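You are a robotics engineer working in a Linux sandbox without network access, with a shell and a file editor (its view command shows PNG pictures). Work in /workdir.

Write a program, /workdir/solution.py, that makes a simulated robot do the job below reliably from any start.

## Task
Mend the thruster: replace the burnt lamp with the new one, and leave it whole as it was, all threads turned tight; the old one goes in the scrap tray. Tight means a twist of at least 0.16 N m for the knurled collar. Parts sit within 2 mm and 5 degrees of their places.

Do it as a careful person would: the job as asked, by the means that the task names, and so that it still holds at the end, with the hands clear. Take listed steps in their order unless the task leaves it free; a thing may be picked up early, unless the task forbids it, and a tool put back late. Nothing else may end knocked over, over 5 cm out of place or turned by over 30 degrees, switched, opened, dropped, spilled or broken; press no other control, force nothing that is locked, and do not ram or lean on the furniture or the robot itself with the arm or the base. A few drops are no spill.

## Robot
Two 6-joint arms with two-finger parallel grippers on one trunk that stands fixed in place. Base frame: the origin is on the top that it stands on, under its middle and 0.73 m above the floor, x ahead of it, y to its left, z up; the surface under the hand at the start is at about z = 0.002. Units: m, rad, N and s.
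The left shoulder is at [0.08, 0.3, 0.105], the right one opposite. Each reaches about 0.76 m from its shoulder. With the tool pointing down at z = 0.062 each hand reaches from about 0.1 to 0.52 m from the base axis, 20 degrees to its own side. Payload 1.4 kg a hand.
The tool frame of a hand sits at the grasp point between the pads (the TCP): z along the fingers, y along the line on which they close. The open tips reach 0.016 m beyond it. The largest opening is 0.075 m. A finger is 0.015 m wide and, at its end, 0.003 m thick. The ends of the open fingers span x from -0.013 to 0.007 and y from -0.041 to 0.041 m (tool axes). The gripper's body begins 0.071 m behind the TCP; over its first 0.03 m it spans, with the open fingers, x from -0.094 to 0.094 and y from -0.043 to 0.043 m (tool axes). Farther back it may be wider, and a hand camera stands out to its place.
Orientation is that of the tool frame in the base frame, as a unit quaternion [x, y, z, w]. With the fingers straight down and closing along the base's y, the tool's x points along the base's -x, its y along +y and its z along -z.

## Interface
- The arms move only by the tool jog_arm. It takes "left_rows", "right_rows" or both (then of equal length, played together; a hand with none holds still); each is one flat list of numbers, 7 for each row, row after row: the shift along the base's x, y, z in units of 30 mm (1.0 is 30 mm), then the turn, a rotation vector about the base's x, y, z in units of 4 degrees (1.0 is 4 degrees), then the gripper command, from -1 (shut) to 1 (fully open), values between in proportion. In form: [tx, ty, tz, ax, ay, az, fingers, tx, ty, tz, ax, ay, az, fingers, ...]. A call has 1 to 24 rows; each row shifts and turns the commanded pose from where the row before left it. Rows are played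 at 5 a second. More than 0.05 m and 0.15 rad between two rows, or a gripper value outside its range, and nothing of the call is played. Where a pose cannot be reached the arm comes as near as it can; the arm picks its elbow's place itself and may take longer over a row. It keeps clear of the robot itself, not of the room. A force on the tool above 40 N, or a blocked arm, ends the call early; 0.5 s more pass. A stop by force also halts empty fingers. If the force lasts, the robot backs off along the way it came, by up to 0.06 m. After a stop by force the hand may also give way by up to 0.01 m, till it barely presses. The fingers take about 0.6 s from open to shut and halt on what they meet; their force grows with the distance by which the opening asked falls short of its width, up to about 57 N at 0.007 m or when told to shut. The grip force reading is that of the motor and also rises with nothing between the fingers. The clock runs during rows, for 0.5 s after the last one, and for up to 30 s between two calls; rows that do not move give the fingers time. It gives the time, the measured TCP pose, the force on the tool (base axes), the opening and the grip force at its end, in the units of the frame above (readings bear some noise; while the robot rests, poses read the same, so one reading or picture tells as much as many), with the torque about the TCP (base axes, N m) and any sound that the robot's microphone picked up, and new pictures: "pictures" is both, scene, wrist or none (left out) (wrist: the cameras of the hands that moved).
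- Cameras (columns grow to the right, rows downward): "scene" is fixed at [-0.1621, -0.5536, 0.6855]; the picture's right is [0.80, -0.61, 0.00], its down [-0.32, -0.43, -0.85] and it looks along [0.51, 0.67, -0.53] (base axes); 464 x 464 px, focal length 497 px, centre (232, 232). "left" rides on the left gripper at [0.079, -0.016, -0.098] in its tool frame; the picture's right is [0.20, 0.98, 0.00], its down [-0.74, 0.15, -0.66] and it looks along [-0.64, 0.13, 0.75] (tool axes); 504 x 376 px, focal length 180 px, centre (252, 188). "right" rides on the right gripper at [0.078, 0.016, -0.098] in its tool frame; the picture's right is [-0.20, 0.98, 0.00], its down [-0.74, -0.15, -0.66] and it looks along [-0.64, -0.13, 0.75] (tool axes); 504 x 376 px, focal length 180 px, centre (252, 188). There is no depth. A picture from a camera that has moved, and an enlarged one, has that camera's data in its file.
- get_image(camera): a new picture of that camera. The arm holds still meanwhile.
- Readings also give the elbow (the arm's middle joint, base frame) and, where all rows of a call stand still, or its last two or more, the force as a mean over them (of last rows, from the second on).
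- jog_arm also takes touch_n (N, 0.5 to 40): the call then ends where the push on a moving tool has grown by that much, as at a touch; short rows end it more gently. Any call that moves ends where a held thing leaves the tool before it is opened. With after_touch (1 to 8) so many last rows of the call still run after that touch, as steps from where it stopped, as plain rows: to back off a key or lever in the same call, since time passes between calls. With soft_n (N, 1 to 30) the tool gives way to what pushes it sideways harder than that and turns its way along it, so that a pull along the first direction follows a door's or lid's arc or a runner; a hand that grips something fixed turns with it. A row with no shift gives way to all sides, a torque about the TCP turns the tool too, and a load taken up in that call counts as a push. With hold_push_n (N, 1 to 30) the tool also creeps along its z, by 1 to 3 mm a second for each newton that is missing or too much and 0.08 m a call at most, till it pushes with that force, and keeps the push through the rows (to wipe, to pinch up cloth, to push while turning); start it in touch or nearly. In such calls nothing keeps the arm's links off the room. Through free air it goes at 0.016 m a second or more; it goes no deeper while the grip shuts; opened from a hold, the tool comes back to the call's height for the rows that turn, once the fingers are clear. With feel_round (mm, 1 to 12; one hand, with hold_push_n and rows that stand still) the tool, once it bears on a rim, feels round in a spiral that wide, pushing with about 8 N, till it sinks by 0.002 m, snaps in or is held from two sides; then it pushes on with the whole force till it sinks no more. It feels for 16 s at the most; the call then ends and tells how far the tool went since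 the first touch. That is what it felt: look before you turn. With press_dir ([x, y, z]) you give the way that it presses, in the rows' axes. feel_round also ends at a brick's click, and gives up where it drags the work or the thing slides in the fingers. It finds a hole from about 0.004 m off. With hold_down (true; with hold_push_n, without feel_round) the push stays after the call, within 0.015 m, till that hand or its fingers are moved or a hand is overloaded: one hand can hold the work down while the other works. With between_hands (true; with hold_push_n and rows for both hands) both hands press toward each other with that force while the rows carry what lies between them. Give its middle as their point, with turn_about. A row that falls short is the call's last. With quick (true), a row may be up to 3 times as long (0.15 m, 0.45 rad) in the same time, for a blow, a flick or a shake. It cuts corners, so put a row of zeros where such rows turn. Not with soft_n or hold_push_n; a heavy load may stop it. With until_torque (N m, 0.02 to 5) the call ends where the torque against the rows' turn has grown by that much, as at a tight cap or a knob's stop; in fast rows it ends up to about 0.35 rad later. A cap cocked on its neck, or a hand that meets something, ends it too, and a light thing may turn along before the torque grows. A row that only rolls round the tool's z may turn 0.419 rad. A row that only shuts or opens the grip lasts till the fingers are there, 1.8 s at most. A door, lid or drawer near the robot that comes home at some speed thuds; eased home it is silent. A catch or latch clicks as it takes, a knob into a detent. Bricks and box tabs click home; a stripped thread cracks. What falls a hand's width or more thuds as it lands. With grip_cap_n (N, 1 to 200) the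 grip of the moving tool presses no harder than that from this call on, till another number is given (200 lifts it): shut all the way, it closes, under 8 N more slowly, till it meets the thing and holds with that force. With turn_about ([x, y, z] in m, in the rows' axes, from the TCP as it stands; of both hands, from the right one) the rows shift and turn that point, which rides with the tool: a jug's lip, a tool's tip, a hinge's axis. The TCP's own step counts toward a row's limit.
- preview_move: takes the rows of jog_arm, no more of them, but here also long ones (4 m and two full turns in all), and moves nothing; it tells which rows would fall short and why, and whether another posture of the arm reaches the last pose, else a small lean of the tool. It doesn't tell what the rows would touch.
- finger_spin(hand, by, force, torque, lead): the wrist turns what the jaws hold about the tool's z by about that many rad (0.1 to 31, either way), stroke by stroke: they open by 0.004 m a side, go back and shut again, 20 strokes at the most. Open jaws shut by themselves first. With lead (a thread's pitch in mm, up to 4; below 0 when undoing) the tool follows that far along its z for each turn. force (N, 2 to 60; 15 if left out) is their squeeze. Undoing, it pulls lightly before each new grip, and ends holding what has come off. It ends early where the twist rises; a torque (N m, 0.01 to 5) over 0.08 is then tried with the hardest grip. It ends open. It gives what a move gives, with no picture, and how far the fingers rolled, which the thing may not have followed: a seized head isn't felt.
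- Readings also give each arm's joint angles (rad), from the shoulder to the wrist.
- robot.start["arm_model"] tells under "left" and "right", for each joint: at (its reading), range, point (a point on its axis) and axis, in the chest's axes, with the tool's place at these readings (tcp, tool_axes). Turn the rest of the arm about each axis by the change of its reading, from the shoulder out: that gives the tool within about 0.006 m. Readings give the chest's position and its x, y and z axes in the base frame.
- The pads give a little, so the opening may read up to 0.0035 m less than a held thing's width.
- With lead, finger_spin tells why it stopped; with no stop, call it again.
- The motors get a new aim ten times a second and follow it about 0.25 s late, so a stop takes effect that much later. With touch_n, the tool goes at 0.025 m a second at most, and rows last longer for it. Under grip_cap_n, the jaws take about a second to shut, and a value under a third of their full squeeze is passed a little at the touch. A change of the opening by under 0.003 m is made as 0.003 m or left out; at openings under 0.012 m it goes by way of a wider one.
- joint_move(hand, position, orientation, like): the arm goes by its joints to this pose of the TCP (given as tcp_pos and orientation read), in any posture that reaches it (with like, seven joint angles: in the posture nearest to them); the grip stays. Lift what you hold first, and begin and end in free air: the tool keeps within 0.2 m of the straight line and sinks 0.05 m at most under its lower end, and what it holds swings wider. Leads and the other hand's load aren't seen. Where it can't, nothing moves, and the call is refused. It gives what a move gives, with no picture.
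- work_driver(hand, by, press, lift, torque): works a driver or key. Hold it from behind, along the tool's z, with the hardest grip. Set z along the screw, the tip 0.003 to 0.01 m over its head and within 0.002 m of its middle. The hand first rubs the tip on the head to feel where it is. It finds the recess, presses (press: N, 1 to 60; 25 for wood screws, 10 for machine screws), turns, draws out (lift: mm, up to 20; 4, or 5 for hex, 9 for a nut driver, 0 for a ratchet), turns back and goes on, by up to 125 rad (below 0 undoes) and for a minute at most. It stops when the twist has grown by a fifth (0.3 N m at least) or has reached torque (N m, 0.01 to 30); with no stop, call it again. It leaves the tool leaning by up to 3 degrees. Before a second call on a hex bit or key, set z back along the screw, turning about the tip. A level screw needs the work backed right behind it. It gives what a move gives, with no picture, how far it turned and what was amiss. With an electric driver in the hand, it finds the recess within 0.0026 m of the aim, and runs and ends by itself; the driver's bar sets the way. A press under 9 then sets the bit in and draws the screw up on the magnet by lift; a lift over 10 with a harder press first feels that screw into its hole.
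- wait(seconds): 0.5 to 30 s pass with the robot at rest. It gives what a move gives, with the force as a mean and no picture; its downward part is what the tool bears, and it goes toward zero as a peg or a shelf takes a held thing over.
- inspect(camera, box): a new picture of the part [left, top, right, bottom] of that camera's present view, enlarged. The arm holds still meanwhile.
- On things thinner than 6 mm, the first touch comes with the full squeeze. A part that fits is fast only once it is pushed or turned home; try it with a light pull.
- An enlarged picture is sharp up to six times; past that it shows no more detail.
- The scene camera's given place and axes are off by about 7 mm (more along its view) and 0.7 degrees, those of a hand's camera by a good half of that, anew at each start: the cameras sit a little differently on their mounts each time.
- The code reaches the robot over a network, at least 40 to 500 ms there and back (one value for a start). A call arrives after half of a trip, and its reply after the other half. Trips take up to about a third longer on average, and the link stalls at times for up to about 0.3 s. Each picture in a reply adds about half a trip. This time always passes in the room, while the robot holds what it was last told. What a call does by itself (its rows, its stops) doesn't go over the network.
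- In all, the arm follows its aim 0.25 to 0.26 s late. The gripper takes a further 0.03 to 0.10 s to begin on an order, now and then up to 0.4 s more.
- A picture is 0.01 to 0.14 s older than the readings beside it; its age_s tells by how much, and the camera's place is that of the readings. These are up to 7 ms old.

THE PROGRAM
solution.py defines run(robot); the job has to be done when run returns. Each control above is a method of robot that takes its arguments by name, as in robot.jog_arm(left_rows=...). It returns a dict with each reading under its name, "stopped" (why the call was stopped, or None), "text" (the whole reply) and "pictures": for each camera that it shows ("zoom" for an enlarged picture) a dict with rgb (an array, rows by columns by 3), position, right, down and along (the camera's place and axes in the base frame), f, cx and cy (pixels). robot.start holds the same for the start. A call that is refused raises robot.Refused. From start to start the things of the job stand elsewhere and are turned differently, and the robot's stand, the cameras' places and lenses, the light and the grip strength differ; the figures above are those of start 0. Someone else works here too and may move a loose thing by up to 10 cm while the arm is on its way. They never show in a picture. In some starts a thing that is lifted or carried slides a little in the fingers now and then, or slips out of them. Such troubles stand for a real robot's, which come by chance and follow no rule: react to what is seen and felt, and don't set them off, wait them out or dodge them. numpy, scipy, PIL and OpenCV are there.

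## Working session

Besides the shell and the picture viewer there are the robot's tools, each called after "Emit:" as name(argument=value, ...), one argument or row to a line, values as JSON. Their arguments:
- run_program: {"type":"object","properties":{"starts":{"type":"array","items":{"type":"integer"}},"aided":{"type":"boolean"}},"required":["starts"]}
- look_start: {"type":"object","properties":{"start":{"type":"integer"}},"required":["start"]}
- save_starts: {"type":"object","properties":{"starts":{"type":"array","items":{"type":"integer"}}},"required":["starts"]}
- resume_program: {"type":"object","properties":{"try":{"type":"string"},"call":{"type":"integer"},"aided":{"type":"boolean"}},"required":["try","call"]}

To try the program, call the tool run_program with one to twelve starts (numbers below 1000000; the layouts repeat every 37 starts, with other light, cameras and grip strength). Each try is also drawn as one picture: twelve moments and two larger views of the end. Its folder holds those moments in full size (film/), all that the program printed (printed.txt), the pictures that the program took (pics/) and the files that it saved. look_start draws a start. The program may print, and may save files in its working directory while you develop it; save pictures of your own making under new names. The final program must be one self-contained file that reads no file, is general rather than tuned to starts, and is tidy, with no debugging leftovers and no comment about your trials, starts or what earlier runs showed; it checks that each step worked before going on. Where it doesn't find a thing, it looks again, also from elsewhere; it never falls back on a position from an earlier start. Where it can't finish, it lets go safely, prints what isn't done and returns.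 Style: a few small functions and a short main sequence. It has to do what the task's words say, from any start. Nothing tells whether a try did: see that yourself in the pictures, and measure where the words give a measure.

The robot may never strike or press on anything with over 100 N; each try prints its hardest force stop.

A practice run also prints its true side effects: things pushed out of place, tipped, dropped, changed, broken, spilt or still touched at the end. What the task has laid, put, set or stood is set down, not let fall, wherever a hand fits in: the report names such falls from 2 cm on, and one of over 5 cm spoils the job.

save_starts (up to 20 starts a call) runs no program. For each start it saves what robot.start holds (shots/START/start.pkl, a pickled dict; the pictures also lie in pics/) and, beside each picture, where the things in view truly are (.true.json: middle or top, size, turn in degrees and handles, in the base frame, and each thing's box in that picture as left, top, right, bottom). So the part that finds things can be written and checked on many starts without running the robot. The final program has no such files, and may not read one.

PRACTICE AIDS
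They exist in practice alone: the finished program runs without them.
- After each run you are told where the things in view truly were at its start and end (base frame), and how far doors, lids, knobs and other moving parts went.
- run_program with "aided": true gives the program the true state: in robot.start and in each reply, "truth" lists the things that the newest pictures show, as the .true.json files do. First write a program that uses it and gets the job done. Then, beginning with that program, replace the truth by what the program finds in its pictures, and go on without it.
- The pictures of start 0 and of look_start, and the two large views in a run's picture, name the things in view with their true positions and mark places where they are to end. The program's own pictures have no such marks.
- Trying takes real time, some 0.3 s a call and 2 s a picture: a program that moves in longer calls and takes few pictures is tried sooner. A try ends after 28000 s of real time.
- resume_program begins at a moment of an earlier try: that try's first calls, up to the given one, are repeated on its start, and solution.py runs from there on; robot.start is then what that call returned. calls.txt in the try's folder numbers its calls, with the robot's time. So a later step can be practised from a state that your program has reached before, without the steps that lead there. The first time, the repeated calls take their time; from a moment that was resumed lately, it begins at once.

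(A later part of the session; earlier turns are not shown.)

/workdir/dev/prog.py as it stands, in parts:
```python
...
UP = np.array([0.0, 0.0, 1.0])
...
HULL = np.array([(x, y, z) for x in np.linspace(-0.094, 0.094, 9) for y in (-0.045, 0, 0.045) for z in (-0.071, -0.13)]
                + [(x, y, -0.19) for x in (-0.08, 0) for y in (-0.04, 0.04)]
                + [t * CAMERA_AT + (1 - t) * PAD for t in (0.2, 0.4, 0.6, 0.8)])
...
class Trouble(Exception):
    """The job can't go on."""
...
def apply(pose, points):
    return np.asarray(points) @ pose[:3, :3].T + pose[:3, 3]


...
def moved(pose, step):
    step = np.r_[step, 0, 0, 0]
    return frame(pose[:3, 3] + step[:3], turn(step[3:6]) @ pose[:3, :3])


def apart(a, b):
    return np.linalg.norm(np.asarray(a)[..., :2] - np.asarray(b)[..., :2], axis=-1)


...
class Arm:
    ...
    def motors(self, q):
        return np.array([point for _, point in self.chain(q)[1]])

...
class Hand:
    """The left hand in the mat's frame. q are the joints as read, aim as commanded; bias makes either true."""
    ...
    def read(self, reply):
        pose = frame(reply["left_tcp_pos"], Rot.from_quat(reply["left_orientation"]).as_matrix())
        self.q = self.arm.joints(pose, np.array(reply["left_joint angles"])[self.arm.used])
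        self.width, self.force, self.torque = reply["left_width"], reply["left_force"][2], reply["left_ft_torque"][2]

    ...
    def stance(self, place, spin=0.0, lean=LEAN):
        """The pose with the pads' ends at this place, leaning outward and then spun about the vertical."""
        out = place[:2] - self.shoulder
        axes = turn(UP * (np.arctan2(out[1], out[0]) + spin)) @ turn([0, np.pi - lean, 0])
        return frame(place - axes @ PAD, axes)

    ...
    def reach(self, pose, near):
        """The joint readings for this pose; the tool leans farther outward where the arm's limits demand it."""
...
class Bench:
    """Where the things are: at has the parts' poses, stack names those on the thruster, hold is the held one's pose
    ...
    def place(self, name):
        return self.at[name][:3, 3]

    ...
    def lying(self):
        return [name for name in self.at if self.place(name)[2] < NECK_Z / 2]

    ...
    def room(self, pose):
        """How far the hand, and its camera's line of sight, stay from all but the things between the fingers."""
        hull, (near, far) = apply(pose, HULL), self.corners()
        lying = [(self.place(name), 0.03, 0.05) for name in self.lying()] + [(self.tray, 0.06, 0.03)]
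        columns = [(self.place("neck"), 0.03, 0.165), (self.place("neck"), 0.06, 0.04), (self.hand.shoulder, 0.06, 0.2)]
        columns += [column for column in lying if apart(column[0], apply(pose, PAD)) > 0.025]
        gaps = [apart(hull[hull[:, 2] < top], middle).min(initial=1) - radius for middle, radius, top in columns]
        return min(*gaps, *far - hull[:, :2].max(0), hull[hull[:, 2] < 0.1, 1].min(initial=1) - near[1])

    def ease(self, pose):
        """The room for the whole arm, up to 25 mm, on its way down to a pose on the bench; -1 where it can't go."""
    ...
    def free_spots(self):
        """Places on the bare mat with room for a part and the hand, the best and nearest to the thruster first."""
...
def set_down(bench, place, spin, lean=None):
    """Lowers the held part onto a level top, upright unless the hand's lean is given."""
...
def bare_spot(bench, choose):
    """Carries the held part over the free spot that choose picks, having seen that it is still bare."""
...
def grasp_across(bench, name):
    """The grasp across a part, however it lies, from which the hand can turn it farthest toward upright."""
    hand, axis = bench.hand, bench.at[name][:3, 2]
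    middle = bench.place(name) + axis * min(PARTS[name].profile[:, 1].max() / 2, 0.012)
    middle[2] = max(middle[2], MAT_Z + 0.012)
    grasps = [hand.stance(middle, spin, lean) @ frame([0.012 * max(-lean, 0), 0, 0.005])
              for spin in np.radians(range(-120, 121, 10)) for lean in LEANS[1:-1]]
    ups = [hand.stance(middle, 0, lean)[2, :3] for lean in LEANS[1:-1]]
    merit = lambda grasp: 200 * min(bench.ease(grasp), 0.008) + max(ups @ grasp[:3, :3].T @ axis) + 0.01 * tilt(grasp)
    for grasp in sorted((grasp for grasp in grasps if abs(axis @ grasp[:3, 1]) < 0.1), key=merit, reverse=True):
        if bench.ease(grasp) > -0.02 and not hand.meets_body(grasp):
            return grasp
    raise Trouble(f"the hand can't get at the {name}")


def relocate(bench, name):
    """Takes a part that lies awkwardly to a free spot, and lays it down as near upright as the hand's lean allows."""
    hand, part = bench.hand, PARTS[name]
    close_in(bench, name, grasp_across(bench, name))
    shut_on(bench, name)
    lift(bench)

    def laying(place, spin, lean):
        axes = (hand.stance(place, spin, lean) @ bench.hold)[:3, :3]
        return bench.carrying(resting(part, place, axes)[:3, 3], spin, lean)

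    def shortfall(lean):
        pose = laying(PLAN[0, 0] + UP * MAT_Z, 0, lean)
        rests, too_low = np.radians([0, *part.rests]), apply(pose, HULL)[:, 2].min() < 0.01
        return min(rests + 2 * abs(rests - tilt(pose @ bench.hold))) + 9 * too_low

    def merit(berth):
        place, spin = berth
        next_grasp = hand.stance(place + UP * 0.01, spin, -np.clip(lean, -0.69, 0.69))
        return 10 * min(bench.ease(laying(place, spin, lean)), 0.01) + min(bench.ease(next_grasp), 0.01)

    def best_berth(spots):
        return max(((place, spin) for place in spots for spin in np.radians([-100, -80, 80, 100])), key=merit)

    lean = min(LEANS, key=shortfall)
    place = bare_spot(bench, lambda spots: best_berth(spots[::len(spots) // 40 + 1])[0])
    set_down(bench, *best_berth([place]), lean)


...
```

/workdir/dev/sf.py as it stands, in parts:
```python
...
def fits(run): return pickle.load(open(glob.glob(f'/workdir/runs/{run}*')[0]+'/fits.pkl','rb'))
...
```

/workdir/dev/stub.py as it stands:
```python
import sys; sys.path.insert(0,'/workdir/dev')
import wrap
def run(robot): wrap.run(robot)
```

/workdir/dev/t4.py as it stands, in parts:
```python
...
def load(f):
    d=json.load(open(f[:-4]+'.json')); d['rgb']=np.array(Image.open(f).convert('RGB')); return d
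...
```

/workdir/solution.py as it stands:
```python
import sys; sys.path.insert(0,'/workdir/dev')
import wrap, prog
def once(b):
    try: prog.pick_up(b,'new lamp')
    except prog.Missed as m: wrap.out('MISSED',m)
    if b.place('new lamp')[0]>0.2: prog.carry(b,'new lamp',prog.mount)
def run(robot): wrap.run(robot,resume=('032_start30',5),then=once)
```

View /workdir/runs/039_start30/film.png

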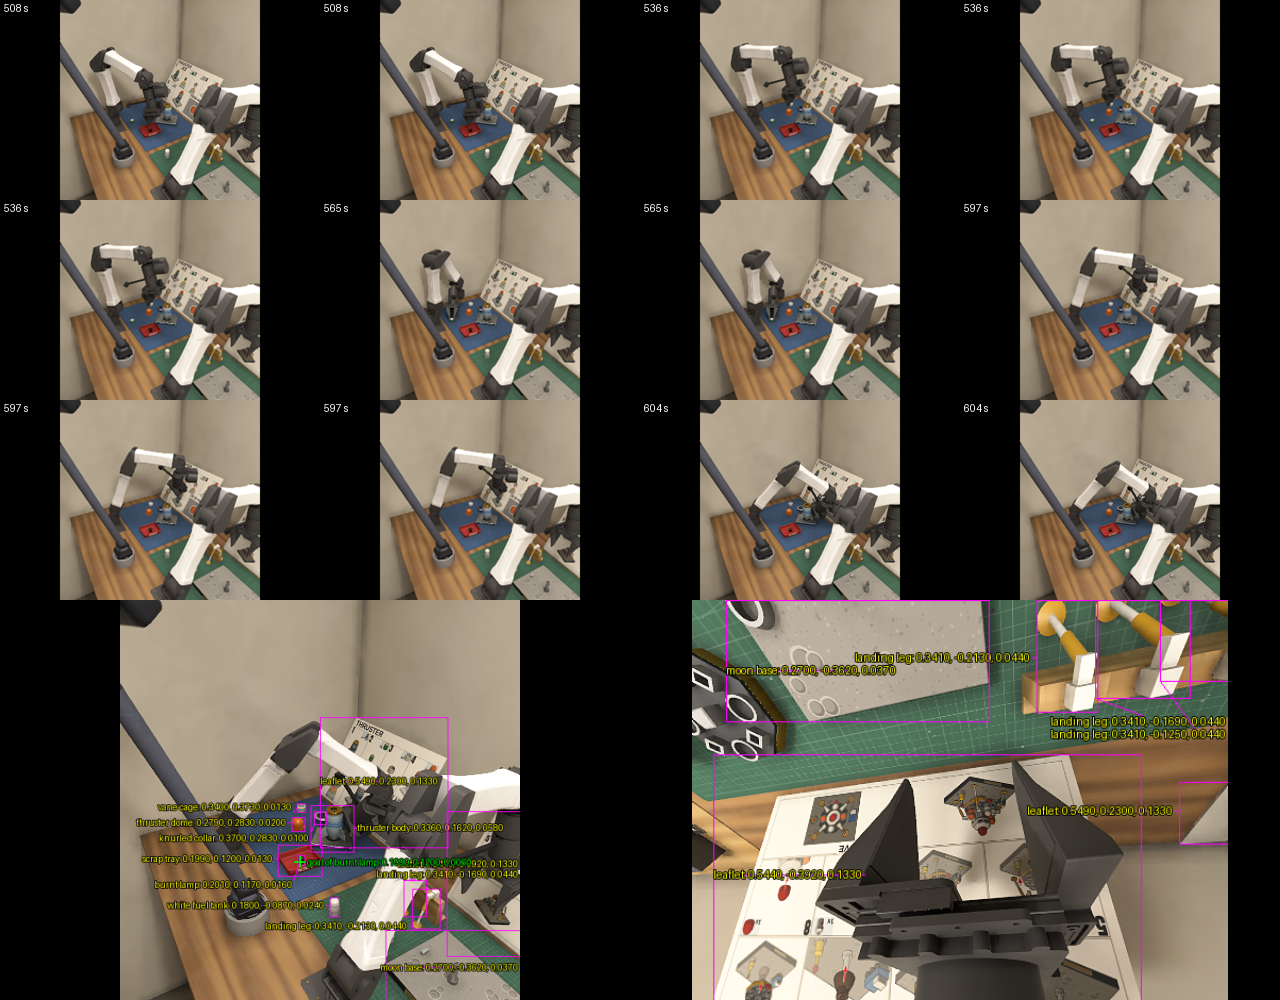

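```bash
cd /workdir; cat > dev/t27.py <<'E'
import sys,pickle,numpy as np
sys.path.insert(0,'/workdir/dev')
import prog as P
from prog import UP
np.set_printoptions(precision=3,suppress=True,linewidth=200)
d=pickle.load(open('runs/032_start30/states.pkl','rb'))[5]
h=P.Hand.__new__(P.Hand); h.__dict__.update(d['hand']); b=P.Bench(h); b.__dict__.update(d['bench'])
print({k:b.place(k) for k in b.at},b.tray)
T=pickle.load(open('runs/039_start30/fits.pkl','rb'))[-1]['tool']
print(T,b.ease(T),b.room(T),b.ease(P.moved(T,-UP*.027)))
print(h.arm.motors(h.reach(T,h.arm.home)))
H=P.apply(T,P.HULL); dd=P.apart(H,b.place('neck')); i=np.argsort(dd)[:6]; print(np.c_[P.HULL[i],H[i],dd[i]])
b.held='new lamp'
sp=b.free_spots(); print(len(sp))
for p in sp[::len(sp)//40+1]:
    print(p[:2],[round(b.ease(h.stance(p+UP*.01,*np.radians([s,-40]))),3) for s in (-100,-80,-40,0,40,80,100)])
E
python3 dev/t27.py
```

```text
{'neck': array([0.346, 0.159, 0.114]), 'burnt lamp': array([0.211, 0.114, 0.006]), 'cage': array([0.35 , 0.37 , 0.002]), 'dome': array([0.289, 0.28 , 0.002]), 'collar': array([0.38 , 0.28 , 0.002]), 'new lamp': array([0.16 , 0.245, 0.002])} [0.212 0.118 0.006]
[[ 0.059  0.995  0.077  0.411]
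 [ 0.755 -0.095  0.648  0.206]
 [ 0.653  0.02  -0.757  0.054]
 [ 0.     0.     0.     1.   ]] -1 -0.013852565767989804 -0.016240843762196637
[[0.06  0.3   0.064]
 [0.076 0.289 0.105]
 [0.224 0.186 0.298]
 [0.42  0.05  0.218]
 [0.425 0.047 0.134]
 [0.397 0.091 0.125]]
[[ 0.047 -0.045 -0.13   0.359  0.161  0.183  0.014]
 [ 0.    -0.045 -0.071  0.361  0.164  0.107  0.016]
 [-0.023 -0.045 -0.071  0.36   0.146  0.092  0.019]
 [ 0.023 -0.045 -0.13   0.358  0.143  0.167  0.02 ]
 [ 0.071 -0.045 -0.13   0.361  0.179  0.198  0.025]
 [ 0.023 -0.045 -0.071  0.362  0.182  0.123  0.028]]
43
[0.31 0.05] [np.float64(-0.024), np.float64(-0.054), -1, -1, -1, np.float64(-0.03), np.float64(-0.048)]
[0.3  0.04] [np.float64(-0.029), np.float64(-0.061), -1, -1, -1, np.float64(-0.029), np.float64(-0.049)]
[0.3  0.05] [np.float64(-0.022), np.float64(-0.052), -1, -1, -1, np.float64(-0.037), np.float64(-0.042)]
[0.33 0.05] [np.float64(-0.028), -1, -1, -1, -1, -1, np.float64(-0.05)]
[0.32 0.06] [np.float64(-0.018), np.float64(-0.046), -1, -1, -1, np.float64(-0.025), np.float64(-0.042)]
[0.33 0.04] [np.float64(-0.036), -1, -1, -1, -1, -1, np.float64(-0.051)]
[0.27 0.38] [np.float64(-0.034), np.float64(-0.019), -1, -1, -1, np.float64(-0.1), np.float64(-0.089)]
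[0.3  0.06] [np.float64(-0.014), np.float64(-0.044), -1, -1, -1, np.float64(-0.041), np.float64(-0.04)]
[0.34 0.05] [np.float64(-0.03), -1, -1, -1, -1, -1, np.float64(-0.044)]
[0.28 0.04] [np.float64(-0.024), np.float64(-0.058), -1, -1, -1, np.float64(-0.034), np.float64(-0.04)]
[0.29 0.05] [np.float64(-0.019), np.float64(-0.051), -1, -1, -1, np.float64(-0.043), np.float64(-0.037)]
[0.31 0.08] [np.float64(-0.001), np.float64(-0.027), -1, -1, -1, np.float64(-0.027), np.float64(-0.034)]
[0.37 0.04] [np.float64(-0.043), -1, -1, -1, -1, -1, np.float64(-0.02)]
[0.38 0.04] [np.float64(-0.045), -1, -1, -1, -1, -1, np.float64(-0.013)]
[0.32 0.08] [np.float64(-0.003), np.float64(-0.028), -1, -1, -1, np.float64(-0.026), np.float64(-0.026)]
[0.36 0.05] [np.float64(-0.033), -1, -1, -1, -1, -1, np.float64(-0.029)]
[0.37 0.05] [np.float64(-0.035), -1, -1, -1, -1, -1, np.float64(-0.021)]
[0.38 0.05] [np.float64(-0.036), -1, -1, -1, -1, -1, np.float64(-0.013)]
[0.41 0.21] [np.float64(-0.022), np.float64(-0.015), -1, -1, -1, np.float64(-0.031), np.float64(-0.004)]
[0.41 0.04] [np.float64(-0.049), -1, -1, -1, -1, -1, np.float64(-0.037)]
[0.41 0.07] [np.float64(-0.024), -1, -1, -1, -1, -1, np.float64(-0.027)]
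[0.41 0.06] [np.float64(-0.032), -1, -1, -1, -1, -1, np.float64(-0.031)]
```

```bash
cd /workdir; python3 - <<'E'
s=open('dev/prog.py').read()
def rep(a,b):
    global s
    assert s.count(a)==1,(s.count(a),a)
    s=s.replace(a,b)
rep('''        lying = [(self.place(name), 0.03, 0.05) for name in self.lying()] + [(self.tray, 0.06, 0.03)]
        columns = [(self.place("neck"), 0.03, 0.165), (self.place("neck"), 0.06, 0.04), (self.hand.shoulder, 0.06, 0.2)]
''','''        lying = [(self.place(name), 0.03, 0.05) for name in self.lying()] + [(self.tray, 0.06, 0.03)]
        neck = self.place("neck")
        columns = [(neck, 0.03, 0.165), (neck, 0.06, 0.04), (self.hand.shoulder, 0.045, 0.2)]
''')
rep('''for spin in np.radians([-100, -80, 80, 100])), key=merit)''','''for spin in np.radians(range(-100, 101, 20))), key=merit)''')
rep('''    place = bare_spot(bench, lambda spots: best_berth(spots[::len(spots) // 40 + 1])[0])
    set_down(bench, *best_berth([place]), lean)
''','''    place, spin = best_berth([bare_spot(bench, lambda spots: best_berth(spots[::len(spots) // 40 + 1])[0])])
    if bench.ease(laying(place, spin, lean)) < -0.008:
        raise Trouble(f"there is no room to right the {name}")
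    set_down(bench, place, spin, lean)
''')
rep("if bench.ease(grasp) > -0.02 and","if bench.ease(grasp) > -0.008 and")
open('dev/prog.py','w').write(s)
E
awk 'length>120' dev/prog.py
```

```text
(no output)
```

Emit:
resume_program(
  try="032_start30",
  call=298,
  aided=true,
)

```text
start 30: the program ran to its end; ended at 711 s after 145 calls; force stops 0; side effects: none; picture: runs/040_start30/film.png
truly, at the start (base frame, m): thruster body middle [0.339, 0.162, 0.058], turned -45.0 degrees; lamp middle [0.149, 0.247, 0.012], turned -7.0 degrees; thruster dome middle [0.339, 0.162, 0.132], turned -45.0 degrees; knurled collar middle [0.339, 0.162, 0.114], turned -45.0 degrees; scrap top [0.199, 0.12, 0.006], turned -3.0 degrees; landing leg middle [0.341, -0.213, 0.044], turned 180.0 degrees; landing leg middle [0.341, -0.169, 0.044], turned -180.0 degrees; leaflet middle [0.549, 0.23, 0.133], turned -90.0 degrees; leaflet middle [0.544, -0.392, 0.133], turned -90.0 degrees; moon base middle [0.27, -0.362, 0.037], turned -90.0 degrees; landing leg middle [0.341, -0.125, 0.044], turned -180.0 degrees; scrap tray middle [0.199, 0.12, 0.013], turned -3.0 degrees; white fuel tank middle [0.18, -0.087, 0.024], turned -90.0 degrees
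truly, at the end (base frame, m): thruster body middle [0.336, 0.162, 0.058], turned -42.0 degrees; lamp middle [0.336, 0.161, 0.115], turned 74.0 degrees; vane cage middle [0.34, 0.373, 0.013], turned -1.0 degrees; thruster dome middle [0.279, 0.283, 0.02], turned -23.0 degrees; knurled collar middle [0.37, 0.283, 0.01], turned 30.0 degrees; burnt lamp middle [0.201, 0.117, 0.016], turned -66.0 degrees; scrap top [0.199, 0.12, 0.006], turned -3.0 degrees; landing leg middle [0.341, -0.213, 0.044], turned 180.0 degrees; landing leg middle [0.341, -0.169, 0.044], turned -180.0 degrees; leaflet middle [0.544, -0.392, 0.133], turned -90.0 degrees; moon base middle [0.27, -0.362, 0.037], turned -90.0 degrees; landing leg middle [0.341, -0.125, 0.044], turned -180.0 degrees; scrap tray middle [0.199, 0.12, 0.013], turned -3.0 degrees; landing leg middle [0.341, -0.081, 0.044], turned -180.0 degrees; orange fuel tank middle [0.24, -0.152, 0.024], turned -90.0 degrees; leaflet middle [0.549, 0.23, 0.133], turned -90.0 degrees
```

```bash
cd /workdir; grep -c preview runs/040_start30/trace.txt; grep -v '!! preview' runs/040_start30/trace.txt | cut -c1-260 | head -60
```

```text
28
[298]    spin -90 at [159.5 244.9   2. ] ease 23.9
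[327]    grasp across [159.5 245.1  25.2] z [-0.   0.2 -1. ] ease 8.6 lamp[0.149, 0.247, 0.012]y-7t0 burnt lamp[0.201, 0.117, 0.016]y-66t0
[333]    fit new lamp [160.  243.5   0.2] d[ 0.5 -1.4 -1.8] tilt2@-89 sc0.72 
[336]    fit new lamp [159.9 243.9   1.9] d[-0.1  0.4  1.7] tilt0@-63 sc0.60 
[339]    fit new lamp [159.7 244.1   2.5] d[-0.2  0.2  0.6] tilt0@-110 sc0.62 
[342]   shut_on new lamp w0.0188 T0.01 lamp[0.149, 0.247, 0.012]y-7t0 burnt lamp[0.201, 0.117, 0.016]y-66t0
[351]    steer 9 left -0.8 (-0.3,0.6,-31.3|0) (0.0,0.1,-26.4|-0) (-0.1,-0.1,-21.2|-1) (0.1,-0.2,-16.0|-1) (0.3,-0.4,-11.7|-0) (-0.3,0.3,-6.6|-0) (0.3,-0.2,-3.1|1) (0.1,-0.2,-1.0|0) (-0.1,0.2,0.8|-1)
[352]    fit new lamp [159.8 244.7  38. ] d[ 0.3  0.3 -0.2] tilt1@-112 sc0.57 hold[-4.8  0.8 22.2][ 9.9 -0.5]
[352]    spin 0 at [310.  50.   2.] ease 25.0
[356]    look True [-2.9 -1.  -4.2] [ 0.9  0.1 -0.2] bias [ 0.2 -0.1  0.  -2.2 -1.3 -1.9]
[356]    set_down [310.  50.   2.] 20 -10
[361]    fit new lamp [309.4  48.9  24.6] d[-0.1 -0.   0.2] tilt1@75 sc0.63 hold[-4.7  0.7 22. ][10.1 -0.1]
[371]    steer 10 left 2.0 (1.7,-2.1,20.9|-0) (0.5,-1.0,15.8|1) (0.5,-0.8,11.4|1) (-0.1,0.1,6.1|-0) (-0.2,-0.2,2.4|1) (-0.0,-0.2,2.3|2) (-0.0,-0.2,2.3|2) (0.1,-0.4,2.2|3) (0.5,-0.0,2.0|5) (0.2,-0.1,2.0|5)
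[372]   let_go new lamp w0.0317 T0.0 lamp[0.3, 0.053, 0.012]y57t0 burnt lamp[0.201, 0.117, 0.016]y-66t0
[375]    fit new lamp [310.1  50.6   2. ] d[0.1 0.6 0. ]  sc0.69 
[375] MISSED the new lamp lay awkwardly
[375]    spin 0 at [310.1  50.6   2. ] ease 25.0
[382]    fit new lamp [310.1  50.4   2.4] d[ 0.  -0.2  0.4] tilt0@-106 sc0.69 
[385]    fit new lamp [310.5  49.8   1.7] d[ 0.4 -0.6 -0.7] tilt0@-86 sc0.59 
[388]    fit new lamp [309.8  50.6   2.6] d[-0.8  0.8  0.9] tilt0@-123 sc0.60 
[394]    settle 6 [1.  0.3 3.8] (1.0,-0.3,0.3|1) (0.8,0.4,-0.2|-0) (0.8,0.4,-0.3|-0) (-0.9,0.6,-1.4|1) (-0.7,1.1,-1.1|-1) (0.2,0.7,-0.9|-0) [ 0.  -0.3 -0.2]
[395]   shut_on new lamp w0.0188 T-0.01 lamp[0.3, 0.054, 0.012]y57t1 burnt lamp[0.201, 0.117, 0.016]y-66t0
[404]    steer 9 left -0.6 (-0.4,-0.3,-32.0|-0) (-0.2,0.2,-27.8|-1) (0.1,0.2,-22.1|-0) (-0.2,0.0,-18.0|-1) (0.0,-0.1,-12.9|-1) (0.2,-0.1,-7.7|-2) (0.5,0.4,-4.4|-1) (0.3,-0.4,-1.7|0) (-0.3,-0.3,0.6|-0)
[405]    fit new lamp [309.5  49.7  38.9] d[ 0.1 -0.6  0.7] tilt1@20 sc0.58 hold[ 1.7  0.5 26.7][-15.2   0.6]
[410]    fit new lamp [344.8 155.6 134.7] d[-0. -0. -0.] tilt0@37 sc0.63 hold[ 1.7  0.5 26.7][-15.2   0.7]
[411]    fit neck [345.7 158.7 114. ] d[ 0.1 -0.3  0. ]  sc0.71 
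[418]    steer 6 left -0.9 (0.2,-0.8,12.8|1) (-0.4,-0.4,9.9|1) (0.2,-0.3,7.6|1) (-0.1,0.5,4.1|-0) (-0.0,0.6,1.4|1) (-0.4,0.7,-0.9|0)
[439]    steer 12 left 2.3 (0.8,0.3,11.5|0) (1.1,-0.3,8.4|-0) (0.7,-0.5,4.7|0) (1.5,0.7,2.7|2) (1.0,0.3,2.6|2) (0.9,0.1,2.5|4) (0.8,0.1,2.5|2) (0.7,-0.1,2.4|4) (0.7,0.0,2.4|4) (0.7,0.0,2.4|2) (0.8,0.0,2.3|6) (0.7,0.0,2.3|5)
[440]   let_go new lamp w0.0317 T0.02 lamp[0.336, 0.161, 0.115]y74t0 burnt lamp[0.201, 0.117, 0.016]y-66t0
[443]    fit new lamp [346.  158.5 105.7] d[ 0.3 -0.2  0. ]  sc0.76 
[443] END real 111s elbow 0.361 corner [[ 72. -58.]
 [496. 478.]] thruster body[0.336, 0.162, 0.058]y-42t0 lamp[0.336, 0.161, 0.115]y74t0 vane cage[0.34, 0.373, 0.013]y-1t0 thruster dome[0.279, 0.283, 0.02]y-23t0 knurled collar[0.37, 0.283, 0.01]y30t0 burnt lamp[0.201, 0.117, 0.016]y-66t0 scrap tray[0.199, 0.12
```

```bash
cd /workdir; cp dev/prog.py dev/prog_040.py; cp dev/stub.py solution.py
```

```text
(no output)
```

Emit:
run_program(
  starts=[26,27,28,29,31,32,34,35,54,70],
  aided=true,
)

```text
start 26: the program ran to its end; ended at 804 s after 700 calls; force stops 0; side effects: none; picture: runs/041_start26/film.png
truly, at the start (base frame, m): thruster body middle [0.385, 0.1, 0.058], turned -20.0 degrees; lamp middle [0.254, 0.066, 0.012], turned 139.0 degrees; thruster dome middle [0.385, 0.1, 0.132], turned -20.0 degrees; knurled collar middle [0.385, 0.1, 0.114], turned -20.0 degrees; scrap top [0.3, 0.283, 0.006], turned -90.0 degrees; landing leg middle [0.441, -0.263, 0.044], turned 180.0 degrees; landing leg middle [0.441, -0.219, 0.044], turned -180.0 degrees; white fuel tank middle [0.34, -0.262, 0.024], turned -90.0 degrees; scrap tray middle [0.3, 0.283, 0.013], turned -90.0 degrees; landing leg middle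 [0.441, -0.175, 0.044], turned -180.0 degrees; orange fuel tank middle [0.34, -0.202, 0.024], turned -90.0 degrees; moon base middle [0.37, -0.412, 0.037], turned -90.0 degrees; landing leg middle [0.441, -0.131, 0.044], turned -180.0 degrees; white fuel tank middle [0.28, -0.137, 0.024], turned -90.0 degrees; leaflet middle [0.639, 0.177, 0.133], turned -89.0 degrees; leaflet middle [0.644, -0.442, 0.133], turned -90.0 degrees
truly, at the end (base frame, m): thruster body middle [0.385, 0.102, 0.058], turned -23.0 degrees; thruster dome middle [0.385, 0.102, 0.132], turned -20.0 degrees; knurled collar middle [0.385, 0.102, 0.114], turned 34.0 degrees; burnt lamp middle [0.303, 0.283, 0.016], turned 11.0 degrees; scrap top [0.3, 0.283, 0.006], turned -90.0 degrees; landing leg middle [0.441, -0.263, 0.044], turned 180.0 degrees; landing leg middle [0.441, -0.219, 0.044], turned -180.0 degrees; white fuel tank middle [0.34, -0.262, 0.024], turned -90.0 degrees; landing leg middle [0.441, -0.175, 0.044], turned -180.0 degrees; orange fuel tank middle [0.34, -0.202, 0.024], turned -90.0 degrees; moon base middle [0.37, -0.412, 0.037], turned -90.0 degrees; landing leg middle [0.441, -0.131, 0.044], turned -180.0 degrees; white fuel tank middle [0.28, -0.137, 0.024], turned -90.0 degrees; leaflet middle [0.644, -0.442, 0.133], turned -90.0 degrees; leaflet middle [0.639, 0.177, 0.133], turned -89.0 degrees; scrap tray middle [0.3, 0.283, 0.013], turned -90.0 degrees

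start 27: the program ran to its end; ended at 842 s after 730 calls; force stops 0; side effects: none; picture: runs/041_start27/film.png
truly, at the start (base frame, m): thruster body middle [0.37, 0.119, 0.058], turned -89.0 degrees; lamp middle [0.479, 0.06, 0.012], turned 161.0 degrees; thruster dome middle [0.37, 0.119, 0.132], turned -89.0 degrees; knurled collar middle [0.37, 0.119, 0.114], turned -89.0 degrees; scrap top [0.3, 0.283, 0.006], turned -90.0 degrees; landing leg middle [0.441, -0.263, 0.044], turned 180.0 degrees; landing leg middle [0.441, -0.219, 0.044], turned -180.0 degrees; white fuel tank middle [0.34, -0.262, 0.024], turned -90.0 degrees; scrap tray middle [0.3, 0.283, 0.013], turned -90.0 degrees; landing leg middle [0.441, -0.175, 0.044], turned -180.0 degrees; orange fuel tank middle [0.34, -0.202, 0.024], turned -90.0 degrees; moon base middle [0.37, -0.412, 0.037], turned -90.0 degrees; orange fuel tank middle [0.27, -0.262, 0.024], turned -90.0 degrees; landing leg middle [0.441, -0.131, 0.044], turned -180.0 degrees; white fuel tank middle [0.28, -0.137, 0.024], turned -90.0 degrees; leaflet middle [0.646, 0.211, 0.133], turned -90.0 degrees
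truly, at the end (base frame, m): thruster body middle [0.37, 0.12, 0.058], turned -91.0 degrees; thruster dome middle [0.371, 0.12, 0.132], turned -88.0 degrees; knurled collar middle [0.37, 0.12, 0.114], turned -32.0 degrees; burnt lamp middle [0.303, 0.285, 0.016], turned -62.0 degrees; scrap top [0.3, 0.283, 0.006], turned -90.0 degrees; landing leg middle [0.441, -0.263, 0.044], turned 180.0 degrees; landing leg middle [0.441, -0.219, 0.044], turned -180.0 degrees; white fuel tank middle [0.34, -0.262, 0.024], turned -90.0 degrees; landing leg middle [0.441, -0.175, 0.044], turned -180.0 degrees; orange fuel tank middle [0.34, -0.202, 0.024], turned -90.0 degrees; moon base middle [0.37, -0.412, 0.037], turned -90.0 degrees; orange fuel tank middle [0.27, -0.262, 0.024], turned -90.0 degrees; landing leg middle [0.441, -0.131, 0.044], turned -180.0 degrees; white fuel tank middle [0.28, -0.137, 0.024], turned -90.0 degrees; scrap tray middle [0.3, 0.283, 0.013], turned -90.0 degrees; leaflet middle [0.644, -0.442, 0.133], turned -90.0 degrees

start 28: the program ran to its end; ended at 926 s after 735 calls; force stops 0; side effects: none; picture: runs/041_start28/film.png
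truly, at the start (base frame, m): thruster body middle [0.358, 0.058, 0.058], turned -44.0 degrees; lamp middle [0.246, 0.048, 0.012], turned 119.0 degrees; thruster dome middle [0.358, 0.058, 0.132], turned -44.0 degrees; knurled collar middle [0.358, 0.058, 0.114], turned -44.0 degrees; scrap top [0.3, 0.283, 0.006], turned -90.0 degrees; landing leg middle [0.441, -0.263, 0.044], turned 180.0 degrees; landing leg middle [0.441, -0.219, 0.044], turned -180.0 degrees; white fuel tank middle [0.34, -0.262, 0.024], turned -90.0 degrees; scrap tray middle [0.3, 0.283, 0.013], turned -90.0 degrees; orange fuel tank middle [0.34, -0.202, 0.024], turned -90.0 degrees; landing leg middle [0.441, -0.175, 0.044], turned -180.0 degrees; moon base middle [0.37, -0.412, 0.037], turned -90.0 degrees; landing leg middle [0.441, -0.131, 0.044], turned -180.0 degrees; white fuel tank middle [0.28, -0.137, 0.024], turned -90.0 degrees; leaflet middle [0.644, 0.177, 0.133], turned -90.0 degrees; leaflet middle [0.644, -0.442, 0.133], turned -90.0 degrees
truly, at the end (base frame, m): thruster body middle [0.358, 0.059, 0.058], turned -47.0 degrees; thruster dome middle [0.358, 0.059, 0.132], turned -58.0 degrees; knurled collar middle [0.358, 0.059, 0.114], turned -107.0 degrees; burnt lamp middle [0.304, 0.285, 0.016], turned -10.0 degrees; scrap top [0.3, 0.283, 0.006], turned -90.0 degrees; landing leg middle [0.441, -0.263, 0.044], turned 180.0 degrees; landing leg middle [0.441, -0.219, 0.044], turned -180.0 degrees; white fuel tank middle [0.34, -0.262, 0.024], turned -90.0 degrees; orange fuel tank middle [0.34, -0.202, 0.024], turned -90.0 degrees; landing leg middle [0.441, -0.175, 0.044], turned -180.0 degrees; moon base middle [0.37, -0.412, 0.037], turned -90.0 degrees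; landing leg middle [0.441, -0.131, 0.044], turned -180.0 degrees; white fuel tank middle [0.28, -0.137, 0.024], turned -90.0 degrees; leaflet middle [0.644, -0.442, 0.133], turned -90.0 degrees; scrap tray middle [0.3, 0.283, 0.013], turned -90.0 degrees; leaflet middle [0.644, 0.177, 0.133], turned -90.0 degrees
Once more: the new lamp has moved.

start 29: the program ran to its end; ended at 912 s after 675 calls; force stops 0; side effects: none; picture: runs/041_start29/film.png
truly, at the start (base frame, m): thruster body middle [0.27, 0.096, 0.058], turned -63.0 degrees; lamp middle [0.364, 0.197, 0.012], turned 102.0 degrees; thruster dome middle [0.27, 0.096, 0.132], turned -63.0 degrees; knurled collar middle [0.27, 0.096, 0.114], turned -63.0 degrees; scrap top [0.25, 0.283, 0.006], turned -90.0 degrees; landing leg middle [0.391, -0.263, 0.044], turned 180.0 degrees; landing leg middle [0.391, -0.219, 0.044], turned -180.0 degrees; landing leg middle [0.391, -0.175, 0.044], turned -180.0 degrees; white fuel tank middle [0.29, -0.262, 0.024], turned -90.0 degrees; orange fuel tank middle [0.29, -0.202, 0.024], turned -90.0 degrees; moon base middle [0.32, -0.412, 0.037], turned -90.0 degrees; landing leg middle [0.391, -0.131, 0.044], turned -180.0 degrees; scrap tray middle [0.25, 0.283, 0.013], turned -90.0 degrees; orange fuel tank middle [0.22, -0.262, 0.024], turned -90.0 degrees; leaflet middle [0.593, 0.182, 0.133], turned -92.0 degrees; leaflet middle [0.594, -0.442, 0.133], turned -90.0 degrees
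truly, at the end (base frame, m): thruster body middle [0.27, 0.098, 0.058], turned -64.0 degrees; thruster dome middle [0.27, 0.097, 0.132], turned -52.0 degrees; knurled collar middle [0.27, 0.098, 0.114], turned -13.0 degrees; burnt lamp middle [0.253, 0.287, 0.016], turned 17.0 degrees; scrap top [0.25, 0.283, 0.006], turned -90.0 degrees; landing leg middle [0.391, -0.263, 0.044], turned 180.0 degrees; landing leg middle [0.391, -0.219, 0.044], turned -180.0 degrees; landing leg middle [0.391, -0.175, 0.044], turned -180.0 degrees; white fuel tank middle [0.29, -0.262, 0.024], turned -90.0 degrees; orange fuel tank middle [0.29, -0.202, 0.024], turned -90.0 degrees; moon base middle [0.32, -0.412, 0.037], turned -90.0 degrees; landing leg middle [0.391, -0.131, 0.044], turned -180.0 degrees; orange fuel tank middle [0.22, -0.262, 0.024], turned -90.0 degrees; leaflet middle [0.594, -0.442, 0.133], turned -90.0 degrees; scrap tray middle [0.25, 0.283, 0.013], turned -90.0 degrees; leaflet middle [0.593, 0.182, 0.133], turned -92.0 degrees

start 31: the program ran to its end; ended at 1002 s after 716 calls; force stops 0; side effects: none; picture: runs/041_start31/film.png
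truly, at the start (base frame, m): thruster body middle [0.359, 0.117, 0.058], turned -35.0 degrees; lamp middle [0.387, 0.223, 0.012], turned 164.0 degrees; thruster dome middle [0.359, 0.117, 0.132], turned -35.0 degrees; knurled collar middle [0.359, 0.117, 0.114], turned -35.0 degrees; scrap top [0.3, 0.283, 0.006], turned -90.0 degrees; landing leg middle [0.441, -0.263, 0.044], turned 180.0 degrees; landing leg middle [0.441, -0.219, 0.044], turned -180.0 degrees; white fuel tank middle [0.34, -0.262, 0.024], turned -90.0 degrees; scrap tray middle [0.3, 0.283, 0.013], turned -90.0 degrees; landing leg middle [0.441, -0.175, 0.044], turned -180.0 degrees; orange fuel tank middle [0.34, -0.202, 0.024], turned -90.0 degrees; moon base middle [0.37, -0.412, 0.037], turned -90.0 degrees; orange fuel tank middle [0.27, -0.262, 0.024], turned -90.0 degrees; landing leg middle [0.441, -0.131, 0.044], turned -180.0 degrees; white fuel tank middle [0.28, -0.137, 0.024], turned -90.0 degrees; leaflet middle [0.643, 0.213, 0.133], turned -92.0 degrees
truly, at the end (base frame, m): thruster body middle [0.358, 0.12, 0.058], turned -40.0 degrees; thruster dome middle [0.358, 0.12, 0.132], turned -46.0 degrees; knurled collar middle [0.358, 0.12, 0.114], turned 13.0 degrees; burnt lamp middle [0.302, 0.285, 0.016], turned -7.0 degrees; scrap top [0.3, 0.283, 0.006], turned -90.0 degrees; landing leg middle [0.441, -0.263, 0.044], turned 180.0 degrees; landing leg middle [0.441, -0.219, 0.044], turned -180.0 degrees; white fuel tank middle [0.34, -0.262, 0.024], turned -90.0 degrees; landing leg middle [0.441, -0.175, 0.044], turned -180.0 degrees; orange fuel tank middle [0.34, -0.202, 0.024], turned -90.0 degrees; moon base middle [0.37, -0.412, 0.037], turned -90.0 degrees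; orange fuel tank middle [0.27, -0.262, 0.024], turned -90.0 degrees; landing leg middle [0.441, -0.131, 0.044], turned -180.0 degrees; white fuel tank middle [0.28, -0.137, 0.024], turned -90.0 degrees; scrap tray middle [0.3, 0.283, 0.013], turned -90.0 degrees; leaflet middle [0.644, -0.442, 0.133], turned -90.0 degrees

start 32: the program ran to its end; ended at 946 s after 704 calls; force stops 0; side effects: none; picture: runs/041_start32/film.png
truly, at the start (base frame, m): thruster body middle [0.277, 0.109, 0.058], turned -47.0 degrees; lamp middle [0.442, 0.235, 0.012], turned 176.0 degrees; thruster dome middle [0.277, 0.109, 0.132], turned -47.0 degrees; knurled collar middle [0.277, 0.109, 0.114], turned -47.0 degrees; scrap top [0.25, 0.283, 0.006], turned -90.0 degrees; landing leg middle [0.391, -0.263, 0.044], turned 180.0 degrees; landing leg middle [0.391, -0.219, 0.044], turned -180.0 degrees; landing leg middle [0.391, -0.175, 0.044], turned -180.0 degrees; white fuel tank middle [0.29, -0.262, 0.024], turned -90.0 degrees; moon base middle [0.32, -0.412, 0.037], turned -90.0 degrees; landing leg middle [0.391, -0.131, 0.044], turned -180.0 degrees; scrap tray middle [0.25, 0.283, 0.013], turned -90.0 degrees; orange fuel tank middle [0.22, -0.262, 0.024], turned -90.0 degrees; leaflet middle [0.594, 0.177, 0.133], turned -92.0 degrees; leaflet middle [0.594, -0.442, 0.133], turned -90.0 degrees; white fuel tank middle [0.23, -0.137, 0.024], turned -90.0 degrees
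truly, at the end (base frame, m): thruster body middle [0.277, 0.11, 0.058], turned -51.0 degrees; thruster dome middle [0.277, 0.109, 0.132], turned -57.0 degrees; knurled collar middle [0.277, 0.11, 0.114], turned 3.0 degrees; burnt lamp middle [0.253, 0.287, 0.016], turned 33.0 degrees; scrap top [0.25, 0.283, 0.006], turned -90.0 degrees; landing leg middle [0.391, -0.263, 0.044], turned 180.0 degrees; landing leg middle [0.391, -0.219, 0.044], turned -180.0 degrees; landing leg middle [0.391, -0.175, 0.044], turned -180.0 degrees; white fuel tank middle [0.29, -0.262, 0.024], turned -90.0 degrees; moon base middle [0.32, -0.412, 0.037], turned -90.0 degrees; landing leg middle [0.391, -0.131, 0.044], turned -180.0 degrees; orange fuel tank middle [0.22, -0.262, 0.024], turned -90.0 degrees; leaflet middle [0.594, -0.442, 0.133], turned -90.0 degrees; white fuel tank middle [0.23, -0.137, 0.024], turned -90.0 degrees; scrap tray middle [0.25, 0.283, 0.013], turned -90.0 degrees; leaflet middle [0.594, 0.177, 0.133], turned -92.0 degrees

start 34: the program ran to its end; ended at 914 s after 733 calls; force stops 0; side effects: none; picture: runs/041_start34/film.png
truly, at the start (base frame, m): thruster body middle [0.33, 0.188, 0.058], turned -88.0 degrees; lamp middle [0.235, 0.212, 0.012], turned 162.0 degrees; thruster dome middle [0.33, 0.188, 0.132], turned -88.0 degrees; knurled collar middle [0.33, 0.188, 0.114], turned -88.0 degrees; landing leg middle [0.391, -0.213, 0.044], turned 180.0 degrees; landing leg middle [0.391, -0.169, 0.044], turned -180.0 degrees; moon base middle [0.32, -0.362, 0.037], turned -90.0 degrees; white fuel tank middle [0.29, -0.212, 0.024], turned -90.0 degrees; landing leg middle [0.391, -0.125, 0.044], turned -180.0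 degrees; scrap tray middle [0.25, 0.333, 0.013], turned -90.0 degrees; leaflet middle [0.596, 0.248, 0.133], turned -91.0 degrees; orange fuel tank middle [0.29, -0.152, 0.024], turned -90.0 degrees; leaflet middle [0.594, -0.392, 0.133], turned -90.0 degrees; orange fuel tank middle [0.22, -0.212, 0.024], turned -90.0 degrees; landing leg middle [0.391, -0.081, 0.044], turned -180.0 degrees; white fuel tank middle [0.23, -0.087, 0.024], turned -90.0 degrees
truly, at the end (base frame, m): thruster body middle [0.328, 0.189, 0.058], turned -86.0 degrees; thruster dome middle [0.328, 0.19, 0.132], turned -69.0 degrees; knurled collar middle [0.328, 0.189, 0.114], turned -36.0 degrees; burnt lamp middle [0.253, 0.331, 0.016], turned -95.0 degrees; scrap top [0.25, 0.333, 0.006], turned -90.0 degrees; landing leg middle [0.391, -0.213, 0.044], turned 180.0 degrees; landing leg middle [0.391, -0.169, 0.044], turned -180.0 degrees; moon base middle [0.32, -0.362, 0.037], turned -90.0 degrees; white fuel tank middle [0.29, -0.212, 0.024], turned -90.0 degrees; landing leg middle [0.391, -0.125, 0.044], turned -180.0 degrees; orange fuel tank middle [0.29, -0.152, 0.024], turned -90.0 degrees; leaflet middle [0.594, -0.392, 0.133], turned -90.0 degrees; orange fuel tank middle [0.22, -0.212, 0.024], turned -90.0 degrees; landing leg middle [0.391, -0.081, 0.044], turned -180.0 degrees; scrap tray middle [0.25, 0.333, 0.013], turned -90.0 degrees; white fuel tank middle [0.23, -0.087, 0.024], turned -90.0 degrees
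Once more: the new lamp has moved.
Once more: the cage slipped out of the fingers.

start 35: the program ran to its end; ended at 758 s after 697 calls; force stops 0; side effects: none; picture: runs/041_start35/film.png
truly, at the start (base frame, m): thruster body middle [0.374, 0.09, 0.058], turned -74.0 degrees; lamp middle [0.396, -0.028, 0.012], turned 42.0 degrees; thruster dome middle [0.374, 0.09, 0.132], turned -74.0 degrees; knurled collar middle [0.374, 0.09, 0.114], turned -74.0 degrees; scrap top [0.3, 0.283, 0.006], turned -90.0 degrees; landing leg middle [0.441, -0.263, 0.044], turned 180.0 degrees; landing leg middle [0.441, -0.219, 0.044], turned -180.0 degrees; white fuel tank middle [0.34, -0.262, 0.024], turned -90.0 degrees; scrap tray middle [0.3, 0.283, 0.013], turned -90.0 degrees; landing leg middle [0.441, -0.175, 0.044], turned -180.0 degrees; orange fuel tank middle [0.34, -0.202, 0.024], turned -90.0 degrees; moon base middle [0.37, -0.412, 0.037], turned -90.0 degrees; orange fuel tank middle [0.27, -0.262, 0.024], turned -90.0 degrees; landing leg middle [0.441, -0.131, 0.044], turned -180.0 degrees; white fuel tank middle [0.28, -0.137, 0.024], turned -90.0 degrees; leaflet middle [0.644, 0.183, 0.133], turned -90.0 degrees
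truly, at the end (base frame, m): thruster body middle [0.374, 0.092, 0.058], turned -80.0 degrees; thruster dome middle [0.374, 0.092, 0.132], turned -80.0 degrees; knurled collar middle [0.374, 0.092, 0.114], turned -30.0 degrees; burnt lamp middle [0.304, 0.284, 0.016], turned -45.0 degrees; scrap top [0.3, 0.283, 0.006], turned -90.0 degrees; landing leg middle [0.441, -0.263, 0.044], turned 180.0 degrees; landing leg middle [0.441, -0.219, 0.044], turned -180.0 degrees; white fuel tank middle [0.34, -0.262, 0.024], turned -90.0 degrees; landing leg middle [0.441, -0.175, 0.044], turned -180.0 degrees; orange fuel tank middle [0.34, -0.202, 0.024], turned -90.0 degrees; moon base middle [0.37, -0.412, 0.037], turned -90.0 degrees; orange fuel tank middle [0.27, -0.262, 0.024], turned -90.0 degrees; landing leg middle [0.441, -0.131, 0.044], turned -180.0 degrees; white fuel tank middle [0.28, -0.137, 0.024], turned -90.0 degrees; leaflet middle [0.644, -0.442, 0.133], turned -90.0 degrees; scrap tray middle [0.3, 0.283, 0.013], turned -90.0 degrees

start 54: the program ran to its end; ended at 931 s after 676 calls; force stops 0; side effects: none; picture: runs/041_start54/film.png
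truly, at the start (base frame, m): thruster body middle [0.219, 0.165, 0.058], turned -100.0 degrees; lamp middle [0.386, 0.304, 0.012], turned -105.0 degrees; thruster dome middle [0.219, 0.165, 0.132], turned -100.0 degrees; knurled collar middle [0.219, 0.165, 0.114], turned -100.0 degrees; scrap top [0.2, 0.383, 0.006], turned -90.0 degrees; leaflet middle [0.544, 0.285, 0.133], turned -90.0 degrees; leaflet middle [0.544, -0.342, 0.133], turned -90.0 degrees; landing leg middle [0.341, -0.163, 0.044], turned 180.0 degrees; moon base middle [0.27, -0.312, 0.037], turned -90.0 degrees; landing leg middle [0.341, -0.119, 0.044], turned -180.0 degrees; white fuel tank middle [0.24, -0.162, 0.024], turned -90.0 degrees; landing leg middle [0.341, -0.075, 0.044], turned -180.0 degrees; scrap tray middle [0.2, 0.383, 0.013], turned -90.0 degrees; orange fuel tank middle [0.24, -0.102, 0.024], turned -90.0 degrees; landing leg middle [0.341, -0.031, 0.044], turned -180.0 degrees; orange fuel tank middle [0.17, -0.162, 0.024], turned -90.0 degrees
truly, at the end (base frame, m): thruster body middle [0.218, 0.168, 0.058], turned -104.0 degrees; thruster dome middle [0.218, 0.168, 0.132], turned -76.0 degrees; knurled collar middle [0.218, 0.168, 0.114], turned -48.0 degrees; burnt lamp middle [0.202, 0.381, 0.016], turned -82.0 degrees; scrap top [0.2, 0.383, 0.006], turned -90.0 degrees; leaflet middle [0.544, -0.342, 0.133], turned -90.0 degrees; landing leg middle [0.341, -0.163, 0.044], turned 180.0 degrees; moon base middle [0.27, -0.312, 0.037], turned -90.0 degrees; landing leg middle [0.341, -0.119, 0.044], turned -180.0 degrees; white fuel tank middle [0.24, -0.162, 0.024], turned -90.0 degrees; landing leg middle [0.341, -0.075, 0.044], turned -180.0 degrees;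 orange fuel tank middle [0.24, -0.102, 0.024], turned -90.0 degrees; landing leg middle [0.341, -0.031, 0.044], turned -180.0 degrees; orange fuel tank middle [0.17, -0.162, 0.024], turned -90.0 degrees; white fuel tank middle [0.18, -0.037, 0.024], turned -90.0 degrees; scrap tray middle [0.2, 0.383, 0.013], turned -90.0 degrees
Once more: the cage has moved.

start 70: the program ran to its end; ended at 838 s after 664 calls; force stops 0; side effects: none; picture: runs/041_start70/film.png
truly, at the start (base frame, m): thruster body middle [0.281, 0.149, 0.058], turned -70.0 degrees; lamp middle [0.142, 0.103, 0.012], turned -100.0 degrees; thruster dome middle [0.281, 0.149, 0.132], turned -70.0 degrees; knurled collar middle [0.281, 0.149, 0.114], turned -70.0 degrees; leaflet middle [0.544, 0.283, 0.133], turned -90.0 degrees; leaflet middle [0.544, -0.342, 0.133], turned -90.0 degrees; landing leg middle [0.341, -0.163, 0.044], turned 180.0 degrees; moon base middle [0.27, -0.312, 0.037], turned -90.0 degrees; landing leg middle [0.341, -0.119, 0.044], turned -180.0 degrees; white fuel tank middle [0.24, -0.162, 0.024], turned -90.0 degrees; landing leg middle [0.341, -0.075, 0.044], turned -180.0 degrees; scrap tray middle [0.2, 0.383, 0.013], turned -90.0 degrees; orange fuel tank middle [0.24, -0.102, 0.024], turned -90.0 degrees; landing leg middle [0.341, -0.031, 0.044], turned -180.0 degrees; orange fuel tank middle [0.17, -0.162, 0.024], turned -90.0 degrees; engine bell middle [0.17, -0.467, 0.017], turned -90.0 degrees
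truly, at the end (base frame, m): thruster body middle [0.279, 0.151, 0.058], turned -72.0 degrees; thruster dome middle [0.28, 0.151, 0.132], turned -75.0 degrees; knurled collar middle [0.279, 0.151, 0.114], turned -132.0 degrees; burnt lamp middle [0.206, 0.383, 0.016], turned -48.0 degrees; scrap top [0.2, 0.383, 0.006], turned -90.0 degrees; leaflet middle [0.544, -0.342, 0.133], turned -90.0 degrees; landing leg middle [0.341, -0.163, 0.044], turned 180.0 degrees; moon base middle [0.27, -0.312, 0.037], turned -90.0 degrees; landing leg middle [0.341, -0.119, 0.044], turned -180.0 degrees; white fuel tank middle [0.24, -0.162, 0.024], turned -90.0 degrees; landing leg middle [0.341, -0.075, 0.044], turned -180.0 degrees; landing leg middle [0.341, -0.031, 0.044], turned -180.0 degrees; orange fuel tank middle [0.24, -0.102, 0.024], turned -90.0 degrees; orange fuel tank middle [0.17, -0.162, 0.024], turned -90.0 degrees; white fuel tank middle [0.18, -0.037, 0.024], turned -90.0 degrees; engine bell middle [0.17, -0.467, 0.017], turned -90.0 degrees
```

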